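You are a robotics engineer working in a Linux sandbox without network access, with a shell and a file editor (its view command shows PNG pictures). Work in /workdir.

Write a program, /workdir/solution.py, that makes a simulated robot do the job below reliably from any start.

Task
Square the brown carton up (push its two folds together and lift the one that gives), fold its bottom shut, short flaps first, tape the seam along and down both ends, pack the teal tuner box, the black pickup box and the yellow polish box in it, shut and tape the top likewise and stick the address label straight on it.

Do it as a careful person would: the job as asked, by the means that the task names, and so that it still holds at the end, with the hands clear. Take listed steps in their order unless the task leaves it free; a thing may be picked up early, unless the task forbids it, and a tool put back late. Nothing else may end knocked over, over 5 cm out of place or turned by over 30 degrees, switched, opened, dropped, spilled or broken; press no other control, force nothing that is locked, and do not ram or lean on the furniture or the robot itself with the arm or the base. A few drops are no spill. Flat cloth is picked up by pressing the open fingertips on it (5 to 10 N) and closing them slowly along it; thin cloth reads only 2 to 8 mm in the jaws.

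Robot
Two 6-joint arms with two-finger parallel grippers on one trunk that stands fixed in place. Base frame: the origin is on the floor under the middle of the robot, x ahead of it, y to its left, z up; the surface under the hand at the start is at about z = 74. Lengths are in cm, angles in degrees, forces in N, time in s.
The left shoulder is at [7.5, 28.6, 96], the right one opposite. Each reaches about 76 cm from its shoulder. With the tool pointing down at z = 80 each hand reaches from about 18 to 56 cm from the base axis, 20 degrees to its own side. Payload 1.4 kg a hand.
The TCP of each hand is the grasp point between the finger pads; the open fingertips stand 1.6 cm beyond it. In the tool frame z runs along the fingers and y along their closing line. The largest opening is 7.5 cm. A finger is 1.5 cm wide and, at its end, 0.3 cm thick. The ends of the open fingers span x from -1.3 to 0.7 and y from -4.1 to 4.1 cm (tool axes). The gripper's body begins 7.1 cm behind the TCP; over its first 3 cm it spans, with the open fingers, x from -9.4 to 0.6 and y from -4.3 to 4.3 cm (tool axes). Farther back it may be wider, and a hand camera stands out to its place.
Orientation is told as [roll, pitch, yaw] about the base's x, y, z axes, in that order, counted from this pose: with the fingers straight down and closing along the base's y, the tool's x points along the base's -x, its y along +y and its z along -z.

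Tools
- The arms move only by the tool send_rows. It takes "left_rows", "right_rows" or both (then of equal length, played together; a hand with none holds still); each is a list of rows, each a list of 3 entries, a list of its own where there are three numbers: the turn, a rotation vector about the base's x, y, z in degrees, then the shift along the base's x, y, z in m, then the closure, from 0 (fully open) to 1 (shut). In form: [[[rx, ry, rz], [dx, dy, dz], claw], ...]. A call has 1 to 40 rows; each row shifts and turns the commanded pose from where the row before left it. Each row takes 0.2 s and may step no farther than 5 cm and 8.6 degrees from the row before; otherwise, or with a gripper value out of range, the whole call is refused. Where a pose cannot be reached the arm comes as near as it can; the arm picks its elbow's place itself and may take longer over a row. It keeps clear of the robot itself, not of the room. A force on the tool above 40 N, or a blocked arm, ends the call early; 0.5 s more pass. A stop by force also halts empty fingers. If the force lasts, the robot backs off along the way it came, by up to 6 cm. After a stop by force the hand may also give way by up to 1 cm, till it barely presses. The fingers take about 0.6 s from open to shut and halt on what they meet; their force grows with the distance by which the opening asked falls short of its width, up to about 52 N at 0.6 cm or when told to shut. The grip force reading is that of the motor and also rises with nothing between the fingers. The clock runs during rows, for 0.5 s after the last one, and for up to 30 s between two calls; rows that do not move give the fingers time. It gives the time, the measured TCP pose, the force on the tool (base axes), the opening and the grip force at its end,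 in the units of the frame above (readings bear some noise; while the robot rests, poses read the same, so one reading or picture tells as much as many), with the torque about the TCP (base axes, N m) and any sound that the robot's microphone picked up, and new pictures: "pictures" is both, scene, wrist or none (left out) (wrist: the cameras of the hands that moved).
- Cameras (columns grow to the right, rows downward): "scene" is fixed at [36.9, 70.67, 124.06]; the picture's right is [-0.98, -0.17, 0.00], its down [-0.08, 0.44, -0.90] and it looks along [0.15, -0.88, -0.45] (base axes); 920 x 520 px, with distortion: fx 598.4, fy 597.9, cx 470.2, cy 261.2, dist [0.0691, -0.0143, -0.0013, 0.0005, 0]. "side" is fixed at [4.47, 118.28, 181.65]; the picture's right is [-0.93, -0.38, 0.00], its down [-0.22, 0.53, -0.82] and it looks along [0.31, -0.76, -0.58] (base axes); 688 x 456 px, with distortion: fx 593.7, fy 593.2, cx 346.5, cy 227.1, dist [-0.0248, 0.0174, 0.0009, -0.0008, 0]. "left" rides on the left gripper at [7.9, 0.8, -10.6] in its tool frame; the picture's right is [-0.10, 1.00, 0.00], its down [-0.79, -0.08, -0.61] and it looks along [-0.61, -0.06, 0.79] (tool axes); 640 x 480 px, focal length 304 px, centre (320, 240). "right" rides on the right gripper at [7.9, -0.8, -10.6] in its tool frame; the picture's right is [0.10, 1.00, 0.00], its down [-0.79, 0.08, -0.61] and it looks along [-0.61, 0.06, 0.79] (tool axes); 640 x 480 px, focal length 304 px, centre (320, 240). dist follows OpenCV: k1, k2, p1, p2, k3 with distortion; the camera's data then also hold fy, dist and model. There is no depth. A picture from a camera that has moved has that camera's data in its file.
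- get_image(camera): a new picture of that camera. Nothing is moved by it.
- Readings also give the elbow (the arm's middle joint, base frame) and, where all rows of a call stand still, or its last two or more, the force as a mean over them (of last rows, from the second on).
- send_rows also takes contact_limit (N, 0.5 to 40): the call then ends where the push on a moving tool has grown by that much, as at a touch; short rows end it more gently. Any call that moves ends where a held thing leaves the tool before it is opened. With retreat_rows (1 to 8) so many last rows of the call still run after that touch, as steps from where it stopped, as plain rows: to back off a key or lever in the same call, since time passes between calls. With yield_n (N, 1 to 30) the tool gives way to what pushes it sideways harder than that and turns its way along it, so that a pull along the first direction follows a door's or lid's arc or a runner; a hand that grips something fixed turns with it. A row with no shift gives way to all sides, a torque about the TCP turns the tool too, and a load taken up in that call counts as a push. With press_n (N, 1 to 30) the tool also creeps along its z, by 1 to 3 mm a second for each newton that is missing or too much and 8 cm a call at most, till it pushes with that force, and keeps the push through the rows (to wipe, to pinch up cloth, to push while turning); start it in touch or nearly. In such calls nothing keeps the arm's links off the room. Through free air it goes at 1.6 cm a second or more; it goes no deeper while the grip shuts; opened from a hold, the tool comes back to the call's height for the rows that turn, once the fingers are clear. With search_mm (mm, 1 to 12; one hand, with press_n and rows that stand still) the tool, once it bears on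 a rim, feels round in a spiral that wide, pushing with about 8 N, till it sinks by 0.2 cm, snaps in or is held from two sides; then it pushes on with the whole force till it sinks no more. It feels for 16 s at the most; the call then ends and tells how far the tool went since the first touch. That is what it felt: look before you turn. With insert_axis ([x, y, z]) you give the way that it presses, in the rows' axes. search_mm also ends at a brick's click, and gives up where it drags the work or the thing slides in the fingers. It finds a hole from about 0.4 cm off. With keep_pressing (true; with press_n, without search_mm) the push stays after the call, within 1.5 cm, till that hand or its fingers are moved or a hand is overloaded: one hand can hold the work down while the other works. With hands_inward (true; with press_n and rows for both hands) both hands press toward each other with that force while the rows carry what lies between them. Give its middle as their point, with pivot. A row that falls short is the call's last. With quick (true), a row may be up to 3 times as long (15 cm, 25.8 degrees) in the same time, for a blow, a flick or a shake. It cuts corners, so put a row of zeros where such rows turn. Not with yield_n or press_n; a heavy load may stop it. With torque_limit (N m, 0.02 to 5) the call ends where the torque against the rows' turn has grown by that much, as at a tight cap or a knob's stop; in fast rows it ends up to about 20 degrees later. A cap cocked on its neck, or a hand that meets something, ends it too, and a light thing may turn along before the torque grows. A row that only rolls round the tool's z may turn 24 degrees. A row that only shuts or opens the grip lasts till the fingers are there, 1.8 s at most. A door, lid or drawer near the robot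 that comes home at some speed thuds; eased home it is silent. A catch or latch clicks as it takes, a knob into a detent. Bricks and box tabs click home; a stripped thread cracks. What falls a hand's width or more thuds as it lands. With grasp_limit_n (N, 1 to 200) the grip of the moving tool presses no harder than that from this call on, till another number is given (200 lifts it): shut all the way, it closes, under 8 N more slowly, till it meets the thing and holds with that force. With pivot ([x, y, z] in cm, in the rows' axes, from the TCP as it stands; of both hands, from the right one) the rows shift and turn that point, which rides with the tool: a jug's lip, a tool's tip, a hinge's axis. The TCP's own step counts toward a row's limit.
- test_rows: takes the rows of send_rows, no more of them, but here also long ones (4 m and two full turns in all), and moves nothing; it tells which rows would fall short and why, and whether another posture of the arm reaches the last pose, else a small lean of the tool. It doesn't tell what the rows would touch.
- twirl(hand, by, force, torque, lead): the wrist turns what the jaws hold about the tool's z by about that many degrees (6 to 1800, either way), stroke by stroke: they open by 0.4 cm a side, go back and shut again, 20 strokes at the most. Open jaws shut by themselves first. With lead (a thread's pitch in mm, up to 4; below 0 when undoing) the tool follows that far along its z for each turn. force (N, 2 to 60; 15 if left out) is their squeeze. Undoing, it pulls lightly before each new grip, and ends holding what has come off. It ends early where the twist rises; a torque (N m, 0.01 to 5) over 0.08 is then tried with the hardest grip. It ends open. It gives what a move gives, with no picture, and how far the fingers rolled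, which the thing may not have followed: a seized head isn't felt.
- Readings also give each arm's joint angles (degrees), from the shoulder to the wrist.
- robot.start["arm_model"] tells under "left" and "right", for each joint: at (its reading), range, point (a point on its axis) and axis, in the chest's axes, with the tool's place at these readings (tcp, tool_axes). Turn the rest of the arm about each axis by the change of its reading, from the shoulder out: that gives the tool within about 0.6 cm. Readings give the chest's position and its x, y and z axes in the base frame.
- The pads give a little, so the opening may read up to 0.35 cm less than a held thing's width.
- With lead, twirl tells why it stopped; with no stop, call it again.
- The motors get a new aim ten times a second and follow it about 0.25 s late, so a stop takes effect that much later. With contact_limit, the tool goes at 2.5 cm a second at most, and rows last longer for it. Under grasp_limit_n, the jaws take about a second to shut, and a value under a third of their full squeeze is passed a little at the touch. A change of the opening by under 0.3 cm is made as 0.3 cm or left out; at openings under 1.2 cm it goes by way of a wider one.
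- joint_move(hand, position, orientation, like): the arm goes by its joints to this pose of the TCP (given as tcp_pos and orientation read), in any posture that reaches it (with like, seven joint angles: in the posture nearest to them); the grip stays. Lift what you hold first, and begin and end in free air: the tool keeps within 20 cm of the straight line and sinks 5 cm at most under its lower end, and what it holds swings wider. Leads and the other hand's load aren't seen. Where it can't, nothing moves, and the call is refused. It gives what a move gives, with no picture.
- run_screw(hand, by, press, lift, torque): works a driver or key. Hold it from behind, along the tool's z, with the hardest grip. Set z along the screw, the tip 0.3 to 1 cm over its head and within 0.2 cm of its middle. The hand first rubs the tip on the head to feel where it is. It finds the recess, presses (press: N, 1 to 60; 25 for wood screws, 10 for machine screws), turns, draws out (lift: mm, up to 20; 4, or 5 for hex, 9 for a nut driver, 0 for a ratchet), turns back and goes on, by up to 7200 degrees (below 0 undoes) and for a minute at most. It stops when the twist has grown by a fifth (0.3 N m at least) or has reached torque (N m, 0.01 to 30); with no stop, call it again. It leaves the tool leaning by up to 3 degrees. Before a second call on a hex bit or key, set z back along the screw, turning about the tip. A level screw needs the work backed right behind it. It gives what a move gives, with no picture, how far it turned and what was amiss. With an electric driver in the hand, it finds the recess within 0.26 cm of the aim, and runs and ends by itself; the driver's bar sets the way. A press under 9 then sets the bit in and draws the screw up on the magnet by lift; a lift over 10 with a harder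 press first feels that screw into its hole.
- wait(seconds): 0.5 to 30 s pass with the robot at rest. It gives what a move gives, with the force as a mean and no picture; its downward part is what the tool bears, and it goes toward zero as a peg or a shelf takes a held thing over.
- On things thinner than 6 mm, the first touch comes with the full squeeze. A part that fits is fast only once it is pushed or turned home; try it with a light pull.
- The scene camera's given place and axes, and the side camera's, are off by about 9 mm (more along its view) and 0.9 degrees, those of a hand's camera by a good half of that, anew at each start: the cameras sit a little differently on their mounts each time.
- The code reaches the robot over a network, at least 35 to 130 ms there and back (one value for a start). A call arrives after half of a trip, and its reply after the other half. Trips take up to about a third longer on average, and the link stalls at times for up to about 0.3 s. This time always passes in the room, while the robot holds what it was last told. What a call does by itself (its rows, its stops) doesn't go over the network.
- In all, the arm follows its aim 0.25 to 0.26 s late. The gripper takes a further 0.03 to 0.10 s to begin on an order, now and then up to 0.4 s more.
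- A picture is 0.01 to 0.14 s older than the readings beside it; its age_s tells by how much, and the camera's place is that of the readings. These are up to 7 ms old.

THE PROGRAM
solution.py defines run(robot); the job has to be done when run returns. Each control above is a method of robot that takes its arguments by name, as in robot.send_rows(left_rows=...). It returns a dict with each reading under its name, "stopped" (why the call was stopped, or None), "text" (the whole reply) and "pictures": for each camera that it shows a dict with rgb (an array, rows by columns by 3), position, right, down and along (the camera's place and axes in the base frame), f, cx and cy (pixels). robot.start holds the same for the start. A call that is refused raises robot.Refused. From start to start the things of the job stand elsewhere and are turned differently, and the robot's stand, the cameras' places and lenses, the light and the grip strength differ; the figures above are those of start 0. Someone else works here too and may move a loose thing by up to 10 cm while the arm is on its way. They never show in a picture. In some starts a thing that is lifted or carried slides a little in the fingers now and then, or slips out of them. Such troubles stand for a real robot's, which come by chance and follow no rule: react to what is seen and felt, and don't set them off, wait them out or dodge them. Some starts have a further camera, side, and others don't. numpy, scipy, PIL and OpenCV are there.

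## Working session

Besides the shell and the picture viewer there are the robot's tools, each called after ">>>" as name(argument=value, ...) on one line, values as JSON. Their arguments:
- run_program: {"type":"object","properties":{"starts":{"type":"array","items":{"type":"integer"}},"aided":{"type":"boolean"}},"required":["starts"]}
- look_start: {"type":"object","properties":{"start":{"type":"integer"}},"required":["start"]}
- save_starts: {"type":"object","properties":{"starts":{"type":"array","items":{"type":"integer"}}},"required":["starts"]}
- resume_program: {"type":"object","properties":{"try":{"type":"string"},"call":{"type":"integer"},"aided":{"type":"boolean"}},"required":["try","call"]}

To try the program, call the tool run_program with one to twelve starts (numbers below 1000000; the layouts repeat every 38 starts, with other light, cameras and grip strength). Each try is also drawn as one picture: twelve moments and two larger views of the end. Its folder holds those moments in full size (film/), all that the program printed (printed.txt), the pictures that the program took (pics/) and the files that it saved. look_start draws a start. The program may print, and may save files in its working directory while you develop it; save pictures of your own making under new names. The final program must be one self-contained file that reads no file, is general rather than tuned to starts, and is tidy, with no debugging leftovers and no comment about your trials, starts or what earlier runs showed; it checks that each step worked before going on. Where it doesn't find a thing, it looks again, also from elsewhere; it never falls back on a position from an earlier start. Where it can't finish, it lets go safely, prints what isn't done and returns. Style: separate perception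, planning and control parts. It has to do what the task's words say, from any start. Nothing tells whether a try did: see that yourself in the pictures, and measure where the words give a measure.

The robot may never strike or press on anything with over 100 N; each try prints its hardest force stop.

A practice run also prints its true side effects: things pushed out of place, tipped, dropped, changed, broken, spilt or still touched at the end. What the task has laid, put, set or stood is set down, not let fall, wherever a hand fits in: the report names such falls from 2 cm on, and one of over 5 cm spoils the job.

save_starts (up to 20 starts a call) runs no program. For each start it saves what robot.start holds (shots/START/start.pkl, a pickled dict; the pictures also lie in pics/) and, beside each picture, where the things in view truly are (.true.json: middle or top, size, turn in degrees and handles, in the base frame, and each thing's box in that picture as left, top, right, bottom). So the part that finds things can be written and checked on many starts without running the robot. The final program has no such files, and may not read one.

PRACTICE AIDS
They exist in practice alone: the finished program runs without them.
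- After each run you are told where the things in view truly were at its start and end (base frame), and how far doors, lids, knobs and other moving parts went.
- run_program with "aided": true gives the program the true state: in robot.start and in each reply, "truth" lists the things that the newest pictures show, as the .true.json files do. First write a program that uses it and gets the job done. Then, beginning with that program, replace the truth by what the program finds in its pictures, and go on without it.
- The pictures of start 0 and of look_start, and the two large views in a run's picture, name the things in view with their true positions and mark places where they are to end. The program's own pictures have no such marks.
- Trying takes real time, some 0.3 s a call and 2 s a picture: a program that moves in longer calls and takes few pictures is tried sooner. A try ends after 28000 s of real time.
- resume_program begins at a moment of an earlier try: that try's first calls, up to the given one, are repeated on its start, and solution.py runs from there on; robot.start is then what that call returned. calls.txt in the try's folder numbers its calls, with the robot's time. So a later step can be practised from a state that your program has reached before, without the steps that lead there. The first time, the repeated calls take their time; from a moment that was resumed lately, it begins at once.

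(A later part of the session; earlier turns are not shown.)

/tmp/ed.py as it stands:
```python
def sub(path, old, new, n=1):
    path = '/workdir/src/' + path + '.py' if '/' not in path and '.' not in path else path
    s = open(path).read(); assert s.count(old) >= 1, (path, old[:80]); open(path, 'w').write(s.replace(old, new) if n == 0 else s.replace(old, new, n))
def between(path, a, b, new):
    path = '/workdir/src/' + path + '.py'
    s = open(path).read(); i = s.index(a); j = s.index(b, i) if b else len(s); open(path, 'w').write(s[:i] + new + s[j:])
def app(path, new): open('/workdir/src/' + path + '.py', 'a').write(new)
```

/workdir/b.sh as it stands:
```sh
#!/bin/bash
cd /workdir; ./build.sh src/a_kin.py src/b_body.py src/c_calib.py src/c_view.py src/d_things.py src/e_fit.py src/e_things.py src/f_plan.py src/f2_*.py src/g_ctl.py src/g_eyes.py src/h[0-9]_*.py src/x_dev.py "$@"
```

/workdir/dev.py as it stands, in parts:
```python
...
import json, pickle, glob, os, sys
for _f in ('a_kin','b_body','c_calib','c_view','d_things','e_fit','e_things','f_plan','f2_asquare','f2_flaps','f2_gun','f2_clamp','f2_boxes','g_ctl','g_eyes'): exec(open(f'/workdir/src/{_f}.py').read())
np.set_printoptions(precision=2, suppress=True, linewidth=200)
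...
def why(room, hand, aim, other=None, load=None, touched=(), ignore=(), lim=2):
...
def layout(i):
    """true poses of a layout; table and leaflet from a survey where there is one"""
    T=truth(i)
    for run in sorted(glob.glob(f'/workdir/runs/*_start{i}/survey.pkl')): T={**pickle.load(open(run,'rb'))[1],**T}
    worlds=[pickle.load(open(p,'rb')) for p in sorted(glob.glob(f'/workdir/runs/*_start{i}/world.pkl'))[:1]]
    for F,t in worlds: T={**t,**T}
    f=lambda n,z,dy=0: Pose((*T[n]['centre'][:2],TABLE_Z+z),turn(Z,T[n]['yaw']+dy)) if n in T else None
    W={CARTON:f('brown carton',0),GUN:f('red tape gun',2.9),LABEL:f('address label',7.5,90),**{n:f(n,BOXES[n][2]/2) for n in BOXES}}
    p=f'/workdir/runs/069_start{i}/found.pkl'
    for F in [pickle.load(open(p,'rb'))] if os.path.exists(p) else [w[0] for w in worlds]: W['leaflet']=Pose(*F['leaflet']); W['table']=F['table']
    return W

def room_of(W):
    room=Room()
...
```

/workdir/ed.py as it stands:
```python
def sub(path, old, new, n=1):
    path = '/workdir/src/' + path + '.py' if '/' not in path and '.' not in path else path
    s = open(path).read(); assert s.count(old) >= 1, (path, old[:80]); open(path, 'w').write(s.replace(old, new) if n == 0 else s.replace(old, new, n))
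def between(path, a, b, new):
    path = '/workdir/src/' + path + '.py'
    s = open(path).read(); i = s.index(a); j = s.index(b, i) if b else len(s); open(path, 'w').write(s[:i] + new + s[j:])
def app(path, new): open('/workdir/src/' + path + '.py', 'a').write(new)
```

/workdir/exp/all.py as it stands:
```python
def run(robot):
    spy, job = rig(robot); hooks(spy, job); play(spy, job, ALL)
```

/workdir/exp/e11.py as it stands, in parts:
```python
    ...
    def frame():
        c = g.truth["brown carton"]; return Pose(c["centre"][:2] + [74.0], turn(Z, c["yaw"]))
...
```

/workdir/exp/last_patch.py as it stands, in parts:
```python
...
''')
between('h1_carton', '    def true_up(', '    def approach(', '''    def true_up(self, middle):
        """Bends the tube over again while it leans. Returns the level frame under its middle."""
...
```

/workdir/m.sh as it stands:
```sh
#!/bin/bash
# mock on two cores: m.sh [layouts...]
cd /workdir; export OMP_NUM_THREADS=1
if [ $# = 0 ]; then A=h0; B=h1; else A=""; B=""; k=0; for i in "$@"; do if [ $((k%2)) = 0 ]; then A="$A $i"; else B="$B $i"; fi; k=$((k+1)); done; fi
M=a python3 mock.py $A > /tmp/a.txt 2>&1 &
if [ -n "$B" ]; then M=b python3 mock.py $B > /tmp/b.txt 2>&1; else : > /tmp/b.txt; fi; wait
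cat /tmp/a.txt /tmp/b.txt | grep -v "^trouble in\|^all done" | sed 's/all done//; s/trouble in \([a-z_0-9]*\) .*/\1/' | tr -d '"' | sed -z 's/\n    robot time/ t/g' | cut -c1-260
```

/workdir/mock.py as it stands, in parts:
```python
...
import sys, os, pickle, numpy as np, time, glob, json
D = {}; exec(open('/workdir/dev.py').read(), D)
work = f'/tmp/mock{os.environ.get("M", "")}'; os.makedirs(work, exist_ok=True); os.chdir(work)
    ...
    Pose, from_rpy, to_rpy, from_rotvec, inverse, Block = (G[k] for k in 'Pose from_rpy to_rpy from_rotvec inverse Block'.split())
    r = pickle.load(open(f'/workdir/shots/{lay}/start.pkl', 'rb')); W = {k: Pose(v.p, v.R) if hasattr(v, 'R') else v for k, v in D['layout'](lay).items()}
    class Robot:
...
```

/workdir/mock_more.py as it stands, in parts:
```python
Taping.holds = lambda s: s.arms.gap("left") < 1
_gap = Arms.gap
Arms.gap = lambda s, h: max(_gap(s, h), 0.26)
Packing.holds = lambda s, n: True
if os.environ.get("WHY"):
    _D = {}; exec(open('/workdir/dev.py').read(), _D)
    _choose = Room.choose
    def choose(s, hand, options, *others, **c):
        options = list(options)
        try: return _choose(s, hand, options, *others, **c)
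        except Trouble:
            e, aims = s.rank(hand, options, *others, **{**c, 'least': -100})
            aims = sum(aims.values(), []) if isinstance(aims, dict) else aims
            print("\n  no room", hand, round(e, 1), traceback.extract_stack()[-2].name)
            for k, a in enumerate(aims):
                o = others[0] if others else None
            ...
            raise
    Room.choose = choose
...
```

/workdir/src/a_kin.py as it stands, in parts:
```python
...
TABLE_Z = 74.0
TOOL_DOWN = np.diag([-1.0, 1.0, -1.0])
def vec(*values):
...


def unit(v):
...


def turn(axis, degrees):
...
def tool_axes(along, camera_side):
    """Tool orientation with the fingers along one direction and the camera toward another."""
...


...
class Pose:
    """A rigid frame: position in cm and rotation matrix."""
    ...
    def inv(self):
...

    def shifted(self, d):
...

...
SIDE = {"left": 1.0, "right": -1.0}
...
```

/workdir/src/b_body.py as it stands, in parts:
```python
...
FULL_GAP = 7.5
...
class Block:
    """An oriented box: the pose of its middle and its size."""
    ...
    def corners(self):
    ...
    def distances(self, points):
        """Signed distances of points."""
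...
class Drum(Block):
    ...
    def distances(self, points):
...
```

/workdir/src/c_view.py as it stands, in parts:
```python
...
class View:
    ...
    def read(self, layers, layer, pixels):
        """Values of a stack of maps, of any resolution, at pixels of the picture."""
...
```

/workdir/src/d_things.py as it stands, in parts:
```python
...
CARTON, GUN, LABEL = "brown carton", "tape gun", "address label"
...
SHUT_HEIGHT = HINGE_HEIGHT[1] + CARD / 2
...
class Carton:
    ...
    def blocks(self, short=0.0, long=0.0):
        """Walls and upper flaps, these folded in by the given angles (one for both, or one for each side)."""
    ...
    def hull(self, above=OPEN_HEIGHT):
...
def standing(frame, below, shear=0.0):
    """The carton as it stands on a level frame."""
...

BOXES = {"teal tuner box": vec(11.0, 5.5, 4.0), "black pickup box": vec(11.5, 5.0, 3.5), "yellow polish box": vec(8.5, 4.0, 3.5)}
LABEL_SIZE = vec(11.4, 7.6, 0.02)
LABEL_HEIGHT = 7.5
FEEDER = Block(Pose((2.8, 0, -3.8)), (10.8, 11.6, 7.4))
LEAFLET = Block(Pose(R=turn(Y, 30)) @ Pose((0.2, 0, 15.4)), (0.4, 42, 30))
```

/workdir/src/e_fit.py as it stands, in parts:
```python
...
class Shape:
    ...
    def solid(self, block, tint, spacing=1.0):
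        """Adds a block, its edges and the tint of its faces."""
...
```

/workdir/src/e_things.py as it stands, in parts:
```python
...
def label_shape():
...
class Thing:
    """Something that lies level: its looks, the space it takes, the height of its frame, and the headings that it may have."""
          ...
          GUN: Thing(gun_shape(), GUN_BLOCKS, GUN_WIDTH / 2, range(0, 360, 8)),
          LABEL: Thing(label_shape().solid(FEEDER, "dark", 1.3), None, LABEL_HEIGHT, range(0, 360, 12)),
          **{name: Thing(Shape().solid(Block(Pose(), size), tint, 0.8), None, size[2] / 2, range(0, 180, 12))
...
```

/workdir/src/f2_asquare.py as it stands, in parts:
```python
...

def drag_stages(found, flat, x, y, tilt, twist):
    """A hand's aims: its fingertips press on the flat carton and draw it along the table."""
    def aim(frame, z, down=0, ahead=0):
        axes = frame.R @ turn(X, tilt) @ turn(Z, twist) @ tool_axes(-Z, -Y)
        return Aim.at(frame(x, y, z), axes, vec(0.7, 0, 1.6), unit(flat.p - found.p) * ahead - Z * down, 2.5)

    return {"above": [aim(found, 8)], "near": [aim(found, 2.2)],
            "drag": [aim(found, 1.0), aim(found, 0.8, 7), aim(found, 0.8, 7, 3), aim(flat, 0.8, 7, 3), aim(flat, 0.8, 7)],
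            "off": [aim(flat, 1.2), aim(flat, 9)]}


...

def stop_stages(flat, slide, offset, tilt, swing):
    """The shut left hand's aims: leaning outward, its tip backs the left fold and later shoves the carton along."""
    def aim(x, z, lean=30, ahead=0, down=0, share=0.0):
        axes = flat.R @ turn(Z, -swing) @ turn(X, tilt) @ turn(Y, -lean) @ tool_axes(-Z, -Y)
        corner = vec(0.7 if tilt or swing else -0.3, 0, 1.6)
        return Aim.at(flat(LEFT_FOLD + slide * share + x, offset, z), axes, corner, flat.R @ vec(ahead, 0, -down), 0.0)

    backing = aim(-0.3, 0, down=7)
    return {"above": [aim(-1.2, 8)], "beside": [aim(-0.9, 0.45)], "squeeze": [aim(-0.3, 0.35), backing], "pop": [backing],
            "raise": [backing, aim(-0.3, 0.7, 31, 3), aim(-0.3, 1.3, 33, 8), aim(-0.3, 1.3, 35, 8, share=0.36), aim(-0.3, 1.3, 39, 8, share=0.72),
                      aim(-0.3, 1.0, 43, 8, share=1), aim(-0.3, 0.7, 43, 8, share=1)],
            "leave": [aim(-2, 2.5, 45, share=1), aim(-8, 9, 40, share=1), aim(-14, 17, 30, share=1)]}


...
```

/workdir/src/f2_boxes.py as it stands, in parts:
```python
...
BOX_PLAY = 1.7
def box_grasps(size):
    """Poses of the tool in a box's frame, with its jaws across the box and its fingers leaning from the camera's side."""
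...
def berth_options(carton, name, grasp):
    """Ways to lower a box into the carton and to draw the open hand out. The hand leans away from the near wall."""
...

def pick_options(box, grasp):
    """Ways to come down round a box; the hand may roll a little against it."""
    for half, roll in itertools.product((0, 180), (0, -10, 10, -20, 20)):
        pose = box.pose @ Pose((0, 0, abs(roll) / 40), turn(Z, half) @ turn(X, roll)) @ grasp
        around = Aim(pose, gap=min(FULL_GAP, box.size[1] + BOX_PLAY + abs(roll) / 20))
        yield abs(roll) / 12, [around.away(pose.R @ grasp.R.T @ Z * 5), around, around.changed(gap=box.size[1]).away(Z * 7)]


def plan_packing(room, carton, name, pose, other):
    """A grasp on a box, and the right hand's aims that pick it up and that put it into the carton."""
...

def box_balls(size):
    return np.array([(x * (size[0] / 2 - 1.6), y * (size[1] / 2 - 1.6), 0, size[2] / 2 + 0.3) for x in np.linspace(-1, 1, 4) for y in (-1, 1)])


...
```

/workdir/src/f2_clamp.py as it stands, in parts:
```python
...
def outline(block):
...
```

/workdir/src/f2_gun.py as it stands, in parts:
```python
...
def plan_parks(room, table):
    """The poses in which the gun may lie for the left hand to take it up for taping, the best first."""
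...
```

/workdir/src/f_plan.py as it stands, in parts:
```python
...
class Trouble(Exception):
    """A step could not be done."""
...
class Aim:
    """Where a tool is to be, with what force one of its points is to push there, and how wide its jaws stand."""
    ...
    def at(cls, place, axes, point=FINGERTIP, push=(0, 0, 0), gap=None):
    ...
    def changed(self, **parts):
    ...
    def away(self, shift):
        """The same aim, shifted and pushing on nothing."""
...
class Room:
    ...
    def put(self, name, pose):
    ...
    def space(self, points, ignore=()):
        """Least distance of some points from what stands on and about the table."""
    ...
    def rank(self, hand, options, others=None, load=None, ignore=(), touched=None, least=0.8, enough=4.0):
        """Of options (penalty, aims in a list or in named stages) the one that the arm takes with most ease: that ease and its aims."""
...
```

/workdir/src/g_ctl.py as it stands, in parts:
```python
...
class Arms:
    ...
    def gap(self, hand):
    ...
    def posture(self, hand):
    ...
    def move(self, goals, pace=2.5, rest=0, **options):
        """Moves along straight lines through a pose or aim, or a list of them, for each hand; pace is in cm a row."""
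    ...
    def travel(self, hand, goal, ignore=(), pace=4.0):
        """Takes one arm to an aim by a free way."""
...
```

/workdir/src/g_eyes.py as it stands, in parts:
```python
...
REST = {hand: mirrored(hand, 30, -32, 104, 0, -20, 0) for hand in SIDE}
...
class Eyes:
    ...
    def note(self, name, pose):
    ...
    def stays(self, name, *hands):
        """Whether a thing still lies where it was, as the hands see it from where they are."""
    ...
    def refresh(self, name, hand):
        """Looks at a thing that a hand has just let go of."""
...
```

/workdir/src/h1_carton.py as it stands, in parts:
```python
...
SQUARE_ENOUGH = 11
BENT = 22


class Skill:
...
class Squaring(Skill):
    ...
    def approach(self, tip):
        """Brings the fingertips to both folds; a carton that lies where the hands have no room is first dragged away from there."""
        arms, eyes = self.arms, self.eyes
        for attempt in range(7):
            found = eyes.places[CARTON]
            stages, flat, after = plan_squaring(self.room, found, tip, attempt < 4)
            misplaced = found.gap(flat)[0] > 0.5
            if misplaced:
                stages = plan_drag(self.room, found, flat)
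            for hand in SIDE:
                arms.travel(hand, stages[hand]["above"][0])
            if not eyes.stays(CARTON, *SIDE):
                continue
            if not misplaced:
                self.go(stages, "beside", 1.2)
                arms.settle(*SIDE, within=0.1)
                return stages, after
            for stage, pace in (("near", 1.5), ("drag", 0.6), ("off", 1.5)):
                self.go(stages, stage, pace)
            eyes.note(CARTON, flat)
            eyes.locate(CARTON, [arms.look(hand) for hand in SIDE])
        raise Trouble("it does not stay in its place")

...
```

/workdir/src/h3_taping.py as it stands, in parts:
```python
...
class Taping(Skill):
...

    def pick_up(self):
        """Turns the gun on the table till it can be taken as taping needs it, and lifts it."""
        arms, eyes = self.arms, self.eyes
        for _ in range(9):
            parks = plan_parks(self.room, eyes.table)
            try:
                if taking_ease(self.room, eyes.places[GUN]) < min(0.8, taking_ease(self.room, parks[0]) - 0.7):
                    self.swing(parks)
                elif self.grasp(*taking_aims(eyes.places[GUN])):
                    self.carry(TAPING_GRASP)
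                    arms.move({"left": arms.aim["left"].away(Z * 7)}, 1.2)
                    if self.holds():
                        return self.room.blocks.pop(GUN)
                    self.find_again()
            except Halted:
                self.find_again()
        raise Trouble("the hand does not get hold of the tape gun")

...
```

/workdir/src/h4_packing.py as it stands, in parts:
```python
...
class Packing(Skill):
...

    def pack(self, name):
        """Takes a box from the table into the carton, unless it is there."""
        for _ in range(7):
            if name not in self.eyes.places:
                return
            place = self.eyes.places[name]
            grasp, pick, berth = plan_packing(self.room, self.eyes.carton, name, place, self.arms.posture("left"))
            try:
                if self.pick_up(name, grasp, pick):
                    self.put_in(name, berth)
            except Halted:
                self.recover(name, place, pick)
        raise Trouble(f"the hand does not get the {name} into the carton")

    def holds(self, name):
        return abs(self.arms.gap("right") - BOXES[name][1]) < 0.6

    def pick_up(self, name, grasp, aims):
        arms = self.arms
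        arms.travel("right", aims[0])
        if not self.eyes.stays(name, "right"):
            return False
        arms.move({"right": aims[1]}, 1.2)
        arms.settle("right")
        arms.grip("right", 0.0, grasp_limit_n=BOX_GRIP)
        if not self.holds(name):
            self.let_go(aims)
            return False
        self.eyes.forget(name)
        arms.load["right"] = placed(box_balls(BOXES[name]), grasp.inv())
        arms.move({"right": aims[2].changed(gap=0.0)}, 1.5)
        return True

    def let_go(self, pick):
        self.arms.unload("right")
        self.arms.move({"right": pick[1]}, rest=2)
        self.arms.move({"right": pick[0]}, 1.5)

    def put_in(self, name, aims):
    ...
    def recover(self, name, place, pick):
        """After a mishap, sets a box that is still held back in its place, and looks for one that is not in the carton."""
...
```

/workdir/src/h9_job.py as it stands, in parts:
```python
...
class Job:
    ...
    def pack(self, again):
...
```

```bash
cd /workdir; cat > /tmp/p.py <<'E'
from ed import *
sub('e_things','LABEL: Thing(label_shape().solid(FEEDER, "dark", 1.3), None,','LABEL: Thing(label_shape().solid(FEEDER, "dark", 1.3), [FEEDER, UNDER_LABEL],')
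sub('d_things','LEAFLET = ','UNDER_LABEL = Block(Pose(-Z * LABEL_HEIGHT / 2), LABEL_SIZE + Z * LABEL_HEIGHT)\nLEAFLET = ')
sub('dev.py','''    return W

def room_of''','''    if 'table' not in W: W['table']=(W[LABEL].p[0]-37.5,W[LABEL].p[1]-14)
    return W

def filled(i):
    W=layout(i); e=W['table']
    if W[GUN] is None: W[GUN]=Pose((e[0]+20,e[1]+77,TABLE_Z+2.9),turn(Z,180))
    return W

def room_of''')
sub('mock.py',"D['layout'](lay)","D['filled'](lay)")
E
python3 /tmp/p.py; cat > /tmp/g.py <<'E'
exec(open('/workdir/dev.py').read())
import time
for i in list(range(38))[int(sys.argv[1])::2]:
    W=filled(i); room=room_of(W); e=W['table']; table=Block(Pose((e[0]+50,e[1]+100,54)),(100,200,40))
    room.blocks.pop(CARTON); room.put(GUN,plan_parks(room,table)[0])
    carton=standing(Pose((42.5,0,TABLE_Z),turn(Z,38)),SHUT_HEIGHT); room.blocks[CARTON]=[carton.hull()]
    other=REST['left'].posture('left'); out=f'{i:2d}'; t=time.time()
    for name in BOXES:
        beside=[b for n in BOXES if n!=name for b in room.blocks.get(n,())]
        try:
            grasp,pick,berth=plan_packing(room,carton,name,W[name],other)
            ease=min(room.ease('right',a,other,None,(*BOXES,'table'),beside) for a in pick)
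            g=W[name].inv()@pick[1].pose
            out+=f' | {name[:3]} e{ease:.1f} lean{math.degrees(math.asin(abs(grasp.R[0,2]))):.0f} al{grasp.p[0]:.1f} roll{math.degrees(math.asin(abs(g.R[2,1]))):.0f}'
        except Trouble: out+=f' | {name[:3]} NONE'
        room.blocks.pop(name)
    print(out,round(time.time()-t),flush=True)
E
export OMP_NUM_THREADS=1; python3 /tmp/g.py 0 > /tmp/a.txt & python3 /tmp/g.py 1 > /tmp/b.txt; wait; sort -n /tmp/a.txt /tmp/b.txt
```

```text
 0 | tea e3.5 lean20 al0.0 roll0 | bla e3.4 lean20 al0.0 roll0 | yel e3.5 lean10 al0.0 roll0 1
 1 | tea e1.6 lean20 al-1.5 roll10 | bla e3.6 lean20 al0.0 roll0 | yel e3.1 lean10 al0.0 roll0 1
 2 | tea e2.7 lean20 al0.0 roll0 | bla e3.6 lean20 al0.0 roll0 | yel e2.9 lean10 al0.0 roll0 1
 3 | tea e2.9 lean20 al0.0 roll0 | bla e3.5 lean20 al0.0 roll0 | yel e3.5 lean10 al0.0 roll0 1
 4 | tea e3.6 lean20 al0.0 roll0 | bla e3.4 lean20 al0.0 roll0 | yel e1.5 lean10 al0.0 roll0 1
 5 | tea e0.9 lean30 al-1.5 roll10 | bla e3.6 lean20 al0.0 roll0 | yel e3.6 lean10 al0.0 roll0 2
 6 | tea e3.4 lean20 al0.0 roll0 | bla e3.6 lean20 al0.0 roll0 | yel e2.0 lean10 al0.0 roll0 1
 7 | tea e2.0 lean20 al0.0 roll0 | bla e3.7 lean20 al0.0 roll0 | yel e1.5 lean10 al0.0 roll0 1
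 8 | tea e3.6 lean20 al0.0 roll0 | bla e3.5 lean20 al0.0 roll0 | yel e2.5 lean10 al0.0 roll0 1
 9 | tea e3.5 lean20 al0.0 roll0 | bla e3.5 lean20 al0.0 roll0 | yel NONE 1
10 | tea e3.3 lean20 al0.0 roll0 | bla e3.5 lean20 al0.0 roll0 | yel e2.0 lean10 al0.0 roll0 1
11 | tea e2.8 lean20 al0.0 roll0 | bla e3.6 lean20 al0.0 roll0 | yel e1.4 lean10 al0.0 roll0 1
12 | tea e1.8 lean20 al0.0 roll0 | bla e3.7 lean20 al0.0 roll0 | yel e2.9 lean10 al0.0 roll10 1
13 | tea e2.1 lean20 al0.0 roll0 | bla e3.5 lean20 al0.0 roll0 | yel e2.1 lean10 al0.0 roll0 1
14 | tea e2.4 lean20 al0.0 roll0 | bla e1.6 lean20 al0.0 roll0 | yel e1.3 lean10 al0.0 roll0 1
15 | tea e2.0 lean20 al0.0 roll0 | bla e3.6 lean20 al0.0 roll0 | yel e2.8 lean10 al0.0 roll0 1
16 | tea e1.9 lean20 al0.0 roll0 | bla e3.6 lean20 al0.0 roll0 | yel e2.5 lean20 al0.0 roll0 1
17 | tea e2.1 lean20 al0.0 roll0 | bla e2.9 lean20 al0.0 roll0 | yel e3.5 lean10 al0.0 roll0 1
18 | tea e2.9 lean20 al0.0 roll0 | bla e2.4 lean20 al0.0 roll0 | yel e0.4 lean10 al1.5 roll10 2
19 | tea e1.3 lean20 al-1.5 roll10 | bla e2.2 lean20 al0.0 roll0 | yel e1.4 lean10 al0.0 roll0 1
20 | tea e2.1 lean20 al1.5 roll0 | bla e1.6 lean20 al0.0 roll0 | yel e2.3 lean20 al0.0 roll20 2
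21 | tea e3.5 lean20 al0.0 roll0 | bla e1.9 lean20 al0.0 roll20 | yel e3.5 lean10 al0.0 roll0 1
22 | tea e2.4 lean20 al0.0 roll0 | bla e3.3 lean20 al0.0 roll0 | yel e1.5 lean10 al0.0 roll0 1
23 | tea e3.4 lean20 al0.0 roll0 | bla e2.8 lean20 al0.0 roll0 | yel e1.2 lean10 al1.5 roll20 2
24 | tea e3.5 lean20 al0.0 roll0 | bla e3.7 lean20 al0.0 roll0 | yel e3.4 lean10 al0.0 roll0 1
25 | tea e3.5 lean20 al0.0 roll0 | bla e1.2 lean30 al0.0 roll10 | yel e1.1 lean30 al0.0 roll0 1
26 | tea e3.5 lean20 al0.0 roll0 | bla e3.6 lean20 al0.0 roll0 | yel e2.0 lean10 al0.0 roll0 1
27 | tea e3.6 lean20 al0.0 roll0 | bla e2.7 lean20 al0.0 roll0 | yel e2.8 lean10 al0.0 roll0 1
28 | tea e3.1 lean20 al0.0 roll0 | bla e3.5 lean20 al0.0 roll0 | yel e0.3 lean20 al0.0 roll20 2
29 | tea e1.6 lean20 al-1.5 roll10 | bla e3.0 lean20 al0.0 roll0 | yel e2.1 lean10 al0.0 roll0 2
30 | tea e1.6 lean20 al0.0 roll10 | bla e3.6 lean20 al0.0 roll0 | yel e2.1 lean10 al0.0 roll0 1
31 | tea e3.5 lean20 al0.0 roll0 | bla e3.7 lean20 al0.0 roll0 | yel e2.2 lean10 al0.0 roll10 1
32 | tea e2.8 lean20 al0.0 roll0 | bla e1.6 lean20 al0.0 roll0 | yel e3.6 lean10 al0.0 roll0 1
33 | tea e3.5 lean20 al0.0 roll0 | bla e3.6 lean20 al0.0 roll0 | yel e0.9 lean40 al-1.5 roll10 2
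34 | tea e1.7 lean20 al0.0 roll0 | bla e1.6 lean20 al-1.5 roll20 | yel e1.9 lean10 al0.0 roll0 2
35 | tea e3.0 lean20 al0.0 roll0 | bla e3.6 lean20 al0.0 roll0 | yel e3.2 lean10 al0.0 roll0 1
37 | tea e3.5 lean20 al0.0 roll0 | bla e3.5 lean20 al0.0 roll0 | yel e1.3 lean10 al1.5 roll0 1Traceback (most recent call last):
  File "/tmp/g.py", line 4, in <module>
    W=filled(i); room=room_of(W); e=W['table']; table=Block(Pose((e[0]+50,e[1]+100,54)),(100,200,40))
                      ~~~~~~~^^^
  File "<string>", line 103, in room_of
  File "<string>", line 73, in put
  File "<string>", line 33, in on
TypeError: unsupported operand type(s) for @: 'NoneType' and 'Pose'
```

```bash
cd /workdir; cat > /tmp/p.py <<'E'
from ed import *
between('f2_asquare','def drag_stages(','def stop_stages','''def drag_stages(start, end, axes, gap):
    """A hand's aims: its fingertips press on a thing's top at one frame, and draw it along the table to another."""
    def aim(frame, z, down=0, ahead=0):
        return Aim.at(frame(0, 0, z), frame.R @ axes, vec(0.7, 0, 1.6), unit(end.p - start.p) * ahead - Z * down, gap)

    return {"above": [aim(start, 7)], "near": [aim(start, 1.2)],
            "drag": [aim(start, 0), aim(start, -0.2, 7), aim(start, -0.2, 7, 3), aim(end, -0.2, 7, 3), aim(end, -0.2, 7)],
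            "off": [aim(end, 0.2), aim(end, 8)]}


def plan_drag(room, found, flat):
    def options(hand, x):
        for tilt, y, twist in itertools.product((12, 0, 24), (3, 7, 10), (0, -25, 25)):
            spot, axes = Pose((x, y, 1)), turn(X, tilt) @ turn(Z, twist * SIDE[hand]) @ tool_axes(-Z, -Y)
            yield abs(tilt - 12) / 40 + abs(y - 3) / 10 + abs(twist) / 60, drag_stages(found @ spot, flat @ spot, axes, 2.5)

    return {hand: room.choose(hand, options(hand, x), ignore=(CARTON, "table"), least=0.0, enough=2.0) for hand, x in (("left", -5), ("right", 21))}


''')
between('f2_boxes','def pick_options(','def box_balls','''def pick_options(box, grasp, rolls):
    """Ways to come down round a box; the hand may roll a little against it."""
    for half, roll in itertools.product((0, 180), rolls):
        pose = box.pose @ Pose((0, 0, abs(roll) / 40), turn(Z, half) @ turn(X, roll)) @ grasp
        around = Aim(pose, gap=min(FULL_GAP, box.size[1] + BOX_PLAY + abs(roll) / 20))
        yield abs(roll) / 12, [around.away(pose.R @ grasp.R.T @ Z * 5), around, around.changed(gap=box.size[1]).away(Z * 7)]


def plan_packing(room, carton, name, pose, other, least=0.8):
    """A grasp on a box, and the right hand's aims that pick it up and that put it into the carton; or None."""
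    box, rolls = Block(pose, BOXES[name]), (0, -10, 10, -20, 20)[:3 if least > 0.5 else 5]
    beside = [block for near in BOXES if near != name for block in room.blocks.get(near, ())]
    best, plan = -math.inf, None
    for penalty, grasp in sorted(box_grasps(box.size), key=lambda option: option[0]):
        if 1.4 - penalty <= best:
            break
        ease, pick = room.rank("right", pick_options(box, grasp, rolls), other, ignore=(*BOXES, "table"), touched=[beside] * 3,
                               least=max(least, best + penalty), enough=1.4)
        if pick:
            more, berth = room.rank("right", berth_options(carton, name, grasp), other, ignore=[CARTON], touched=[carton.blocks()] * 10,
                                    least=max(0.1, best + penalty), enough=1.4)
            if berth:
                best, plan = min(ease, more) - penalty, (grasp, pick, berth)
    return plan


def nudge_options(box, there):
    """Ways to slide a box to another pose; the fingertips press behind its middle, lest it tip."""
    back = Pose(unit(box.pose.p - there.p) * 0.6 + Z * box.size[2] / 2)
    for lean, twist in itertools.product((12, 22, 32), range(0, 360, 20)):
        axes = turn(Z, twist) @ turn(Y, -lean) @ TOOL_DOWN
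        yield lean / 60 + abs(axes[1, 1]) / 2, drag_stages(back @ box.pose, back @ there, axes, 1.6)


def plan_nudge(room, table, carton, name, pose, other):
    """The right hand's aims that slide a box to where it has room to take it, and the box's pose there; or None."""
    box, ends = Block(pose, BOXES[name]), []
    rims = outline(box)
    for distance, heading in itertools.product((3, 6, 9), range(0, 360, 45)):
        shift = pose.R @ turn(Z, heading) @ X * distance
        now, *later = (room.space(rims + shift * share, [name]) for share in (0, 0.3, 0.6, 1))
        if min(later) > min(1.0, now - 0.1) and table.distances(rims + shift - Z * 10).max() < 0:
            ends.append((distance / 3 - min(later[-1], 3) / 2, pose.shifted(shift)))
    for _, there in sorted(ends, key=lambda end: end[0]):
        if plan_packing(room, carton, name, there, other, 1.3):
            stages = room.rank("right", nudge_options(box, there), other, ignore=(name, "table"), least=0.4, enough=2.0)[1]
            if stages:
                return stages, there
    return None


''')
between('h4_packing','    def pack(self, name):','    def pick_up(','''    def pack(self, name):
        """Takes a box from the table into the carton, unless it is there."""
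        for attempt in range(9):
            if name not in self.eyes.places:
                return
            place = self.eyes.places[name]
            task = self.eyes.carton, name, place, self.arms.posture("left")
            plan = plan_packing(self.room, *task)
            if not plan and attempt < 5 and self.nudge(name, plan_nudge(self.room, self.eyes.table, *task)):
                continue
            plan = plan or plan_packing(self.room, *task, least=0.1)
            if not plan:
                raise Trouble(f"the hand has no room to take the {name}")
            grasp, pick, berth = plan
            try:
                if self.pick_up(name, grasp, pick):
                    self.put_in(name, berth)
            except Halted:
                self.recover(name, place, pick)
        raise Trouble(f"the hand does not get the {name} into the carton")

    def nudge(self, name, plan):
        """Slides a box out of a tight place, if there is a plan for that."""
        if plan:
            stages, there = plan
            self.arms.travel("right", stages["above"][0])
            if self.eyes.stays(name, "right"):
                for stage, pace in DRAG_PACES:
                    self.arms.move({"right": stages[stage]}, pace)
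                self.eyes.note(name, there)
                self.eyes.refresh(name, "right")
        return bool(plan)

    def holds(self, name):
        return -0.6 < self.arms.gap("right") - BOXES[name][1] < 0.9

''')
sub('h1_carton','for stage, pace in (("near", 1.5), ("drag", 0.6), ("off", 1.5)):','for stage, pace in DRAG_PACES:')
sub('h1_carton','BENT = 22\n','BENT = 22\nDRAG_PACES = ("near", 1.5), ("drag", 0.6), ("off", 1.5)\n')
sub('dev.py',"    if W[GUN] is None:","    if W[CARTON] is None: W[CARTON]=Pose((e[0]+14,e[1]+57,TABLE_Z),turn(Z,-90))\n    if W[GUN] is None:")
E
python3 /tmp/p.py; grep -n "TOOL_DOWN =" -A1 src/*; cat > /tmp/g.py <<'E'
exec(open('/workdir/dev.py').read())
import time
for i in list(range(38))[int(sys.argv[1])::2]:
    W=filled(i); room=room_of(W); e=W['table']; table=Block(Pose((e[0]+50,e[1]+100,54)),(100,200,40))
    room.blocks.pop(CARTON); room.put(GUN,plan_parks(room,table)[0])
    carton=standing(Pose((42.5,0,TABLE_Z),turn(Z,38)),SHUT_HEIGHT); room.blocks[CARTON]=[carton.hull()]
    other=REST['left'].posture('left'); out=''; t=time.time()
    for name in BOXES:
        if not plan_packing(room,carton,name,W[name],other):
            p=plan_nudge(room,table,carton,name,W[name],other)
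            if p:
                a=p[0]['drag'][0]; out+=f' | {name[:3]} by {(p[1].p-W[name].p)[:2]} in box {W[name].R.T@(p[1].p-W[name].p)} z {a.pose.R[:,2]} xz {a.pose.R[2,0]:.2f} e {min(room.ease("right",a,other,None,(name,"table")) for a in sum(p[0].values(),[])):.1f}'
            else: out+=f' | {name[:3]} NONE tight {bool(plan_packing(room,carton,name,W[name],other,0.1))}'
        room.blocks.pop(name)
    if out: print(i,out,round(time.time()-t),flush=True)
E
export OMP_NUM_THREADS=1; python3 /tmp/g.py 0 > /tmp/a.txt & python3 /tmp/g.py 1 > /tmp/b.txt; wait; sort -n /tmp/a.txt /tmp/b.txt
```

```text
src/a_kin.py:15:TOOL_DOWN = np.diag([-1.0, 1.0, -1.0])
src/a_kin.py-16-
9  | yel NONE tight False 5
21  | bla by [ 0.37 -2.98] in box [ 3. -0.  0.] z [ 0.03 -0.21 -0.98] xz -0.21 e 1.0 1
28  | yel by [-2.26  1.97] in box [-2.12 -2.12  0.  ] z [ 0.53 -0.06 -0.85] xz -0.53 e 1.6 1
```

```bash
cd /workdir; cat > /tmp/g.py <<'E'
exec(open('/workdir/dev.py').read())
W=filled(9); room=room_of(W); e=W['table']; table=Block(Pose((e[0]+50,e[1]+100,54)),(100,200,40))
room.blocks.pop(CARTON); room.put(GUN,plan_parks(room,table)[0])
carton=standing(Pose((42.5,0,TABLE_Z),turn(Z,38)),SHUT_HEIGHT); room.blocks[CARTON]=[carton.hull()]
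other=REST['left'].posture('left'); name='yellow polish box'; room.blocks.pop('teal tuner box'); room.blocks.pop('black pickup box')
pose=W[name]; box=Block(pose,BOXES[name]); rims=outline(box); print(pose.p,pose.yaw,W[LABEL].p,W[LABEL].yaw,W[LABEL].inv()(box.corners())[::2])
there=pose.shifted((-6,0,0))
print([room.space(rims+vec(-6,0,0)*s,[name]) for s in (0,.3,.6,1)], bool(plan_packing(room,carton,name,there,other,1.3)))
ease,st=room.rank("right", nudge_options(box, there), other, ignore=(name, "table"), least=-9, enough=2.0); print(ease)
for a in sum(st.values(),[]): print(a.place,a.pose.R[:,2],a.pose.R[:,0],why(room,'right',a,other,ignore=(name,'table'),lim=1))
E
python3 /tmp/g.py
```

```text
[ 52.9  -37.2   75.75] -84.0 [ 60.6 -37.1  81.5] 4.0 [[-9.84  4.61 -7.5 ]
 [-5.84  4.75 -7.5 ]
 [-9.54 -3.88 -7.5 ]
 [-5.54 -3.74 -7.5 ]]
[-0.10944472698688212, 1.6367296098189215, 3.4323449002866093, 5.8264986209101854] True
-0.21977221575035882
[ 53.5 -37.2  84.5] [ 0.53 -0.04 -0.85] [-0.85  0.06 -0.53] {}
[ 53.5 -37.2  78.7] [ 0.53 -0.04 -0.85] [-0.85  0.06 -0.53] {'addres1': (-0.5, 11)}
[ 53.5 -37.2  77.5] [ 0.53 -0.04 -0.85] [-0.85  0.06 -0.53] {'addres1': (-0.5, 23)}
[ 53.5 -37.2  77.3] [ 0.53 -0.04 -0.85] [-0.85  0.06 -0.53] {'addres1': (-0.5, 23)}
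[ 53.5 -37.2  77.3] [ 0.53 -0.04 -0.85] [-0.85  0.06 -0.53] {'addres1': (-0.5, 23)}
[ 47.5 -37.2  77.3] [ 0.53 -0.04 -0.85] [-0.85  0.06 -0.53] {}
[ 47.5 -37.2  77.3] [ 0.53 -0.04 -0.85] [-0.85  0.06 -0.53] {}
[ 47.5 -37.2  77.7] [ 0.53 -0.04 -0.85] [-0.85  0.06 -0.53] {}
[ 47.5 -37.2  85.5] [ 0.53 -0.04 -0.85] [-0.85  0.06 -0.53] {}
```

```bash
cd /workdir; cat > /tmp/p.py <<'E'
from ed import *
sub('f2_boxes','itertools.product((12, 22, 32), range(0, 360, 20))','itertools.product((12, 22, 32, 42, 50), range(0, 360, 20))')
E
python3 /tmp/p.py; python3 /tmp/g.py | head -4; ./b.sh exp/e41.py exp/all.py; SHEAR=12 WHY=1 ./m.sh 9 21 34 28 0 14
```

```text
[ 52.9  -37.2   75.75] -84.0 [ 60.6 -37.1  81.5] 4.0 [[-9.84  4.61 -7.5 ]
 [-5.84  4.75 -7.5 ]
 [-9.54 -3.88 -7.5 ]
 [-5.54 -3.74 -7.5 ]]
9  t 671 cpu 33 []
34  t 672 cpu 37 []
0  t 654 cpu 29 []
21  t 730 cpu 37 []
28 
  no room right 1.3 look_at
     0 [40.6 -3.8 95.4] {'other': 0.9} t 719 cpu 37 []
14  t 668 cpu 33 []
```

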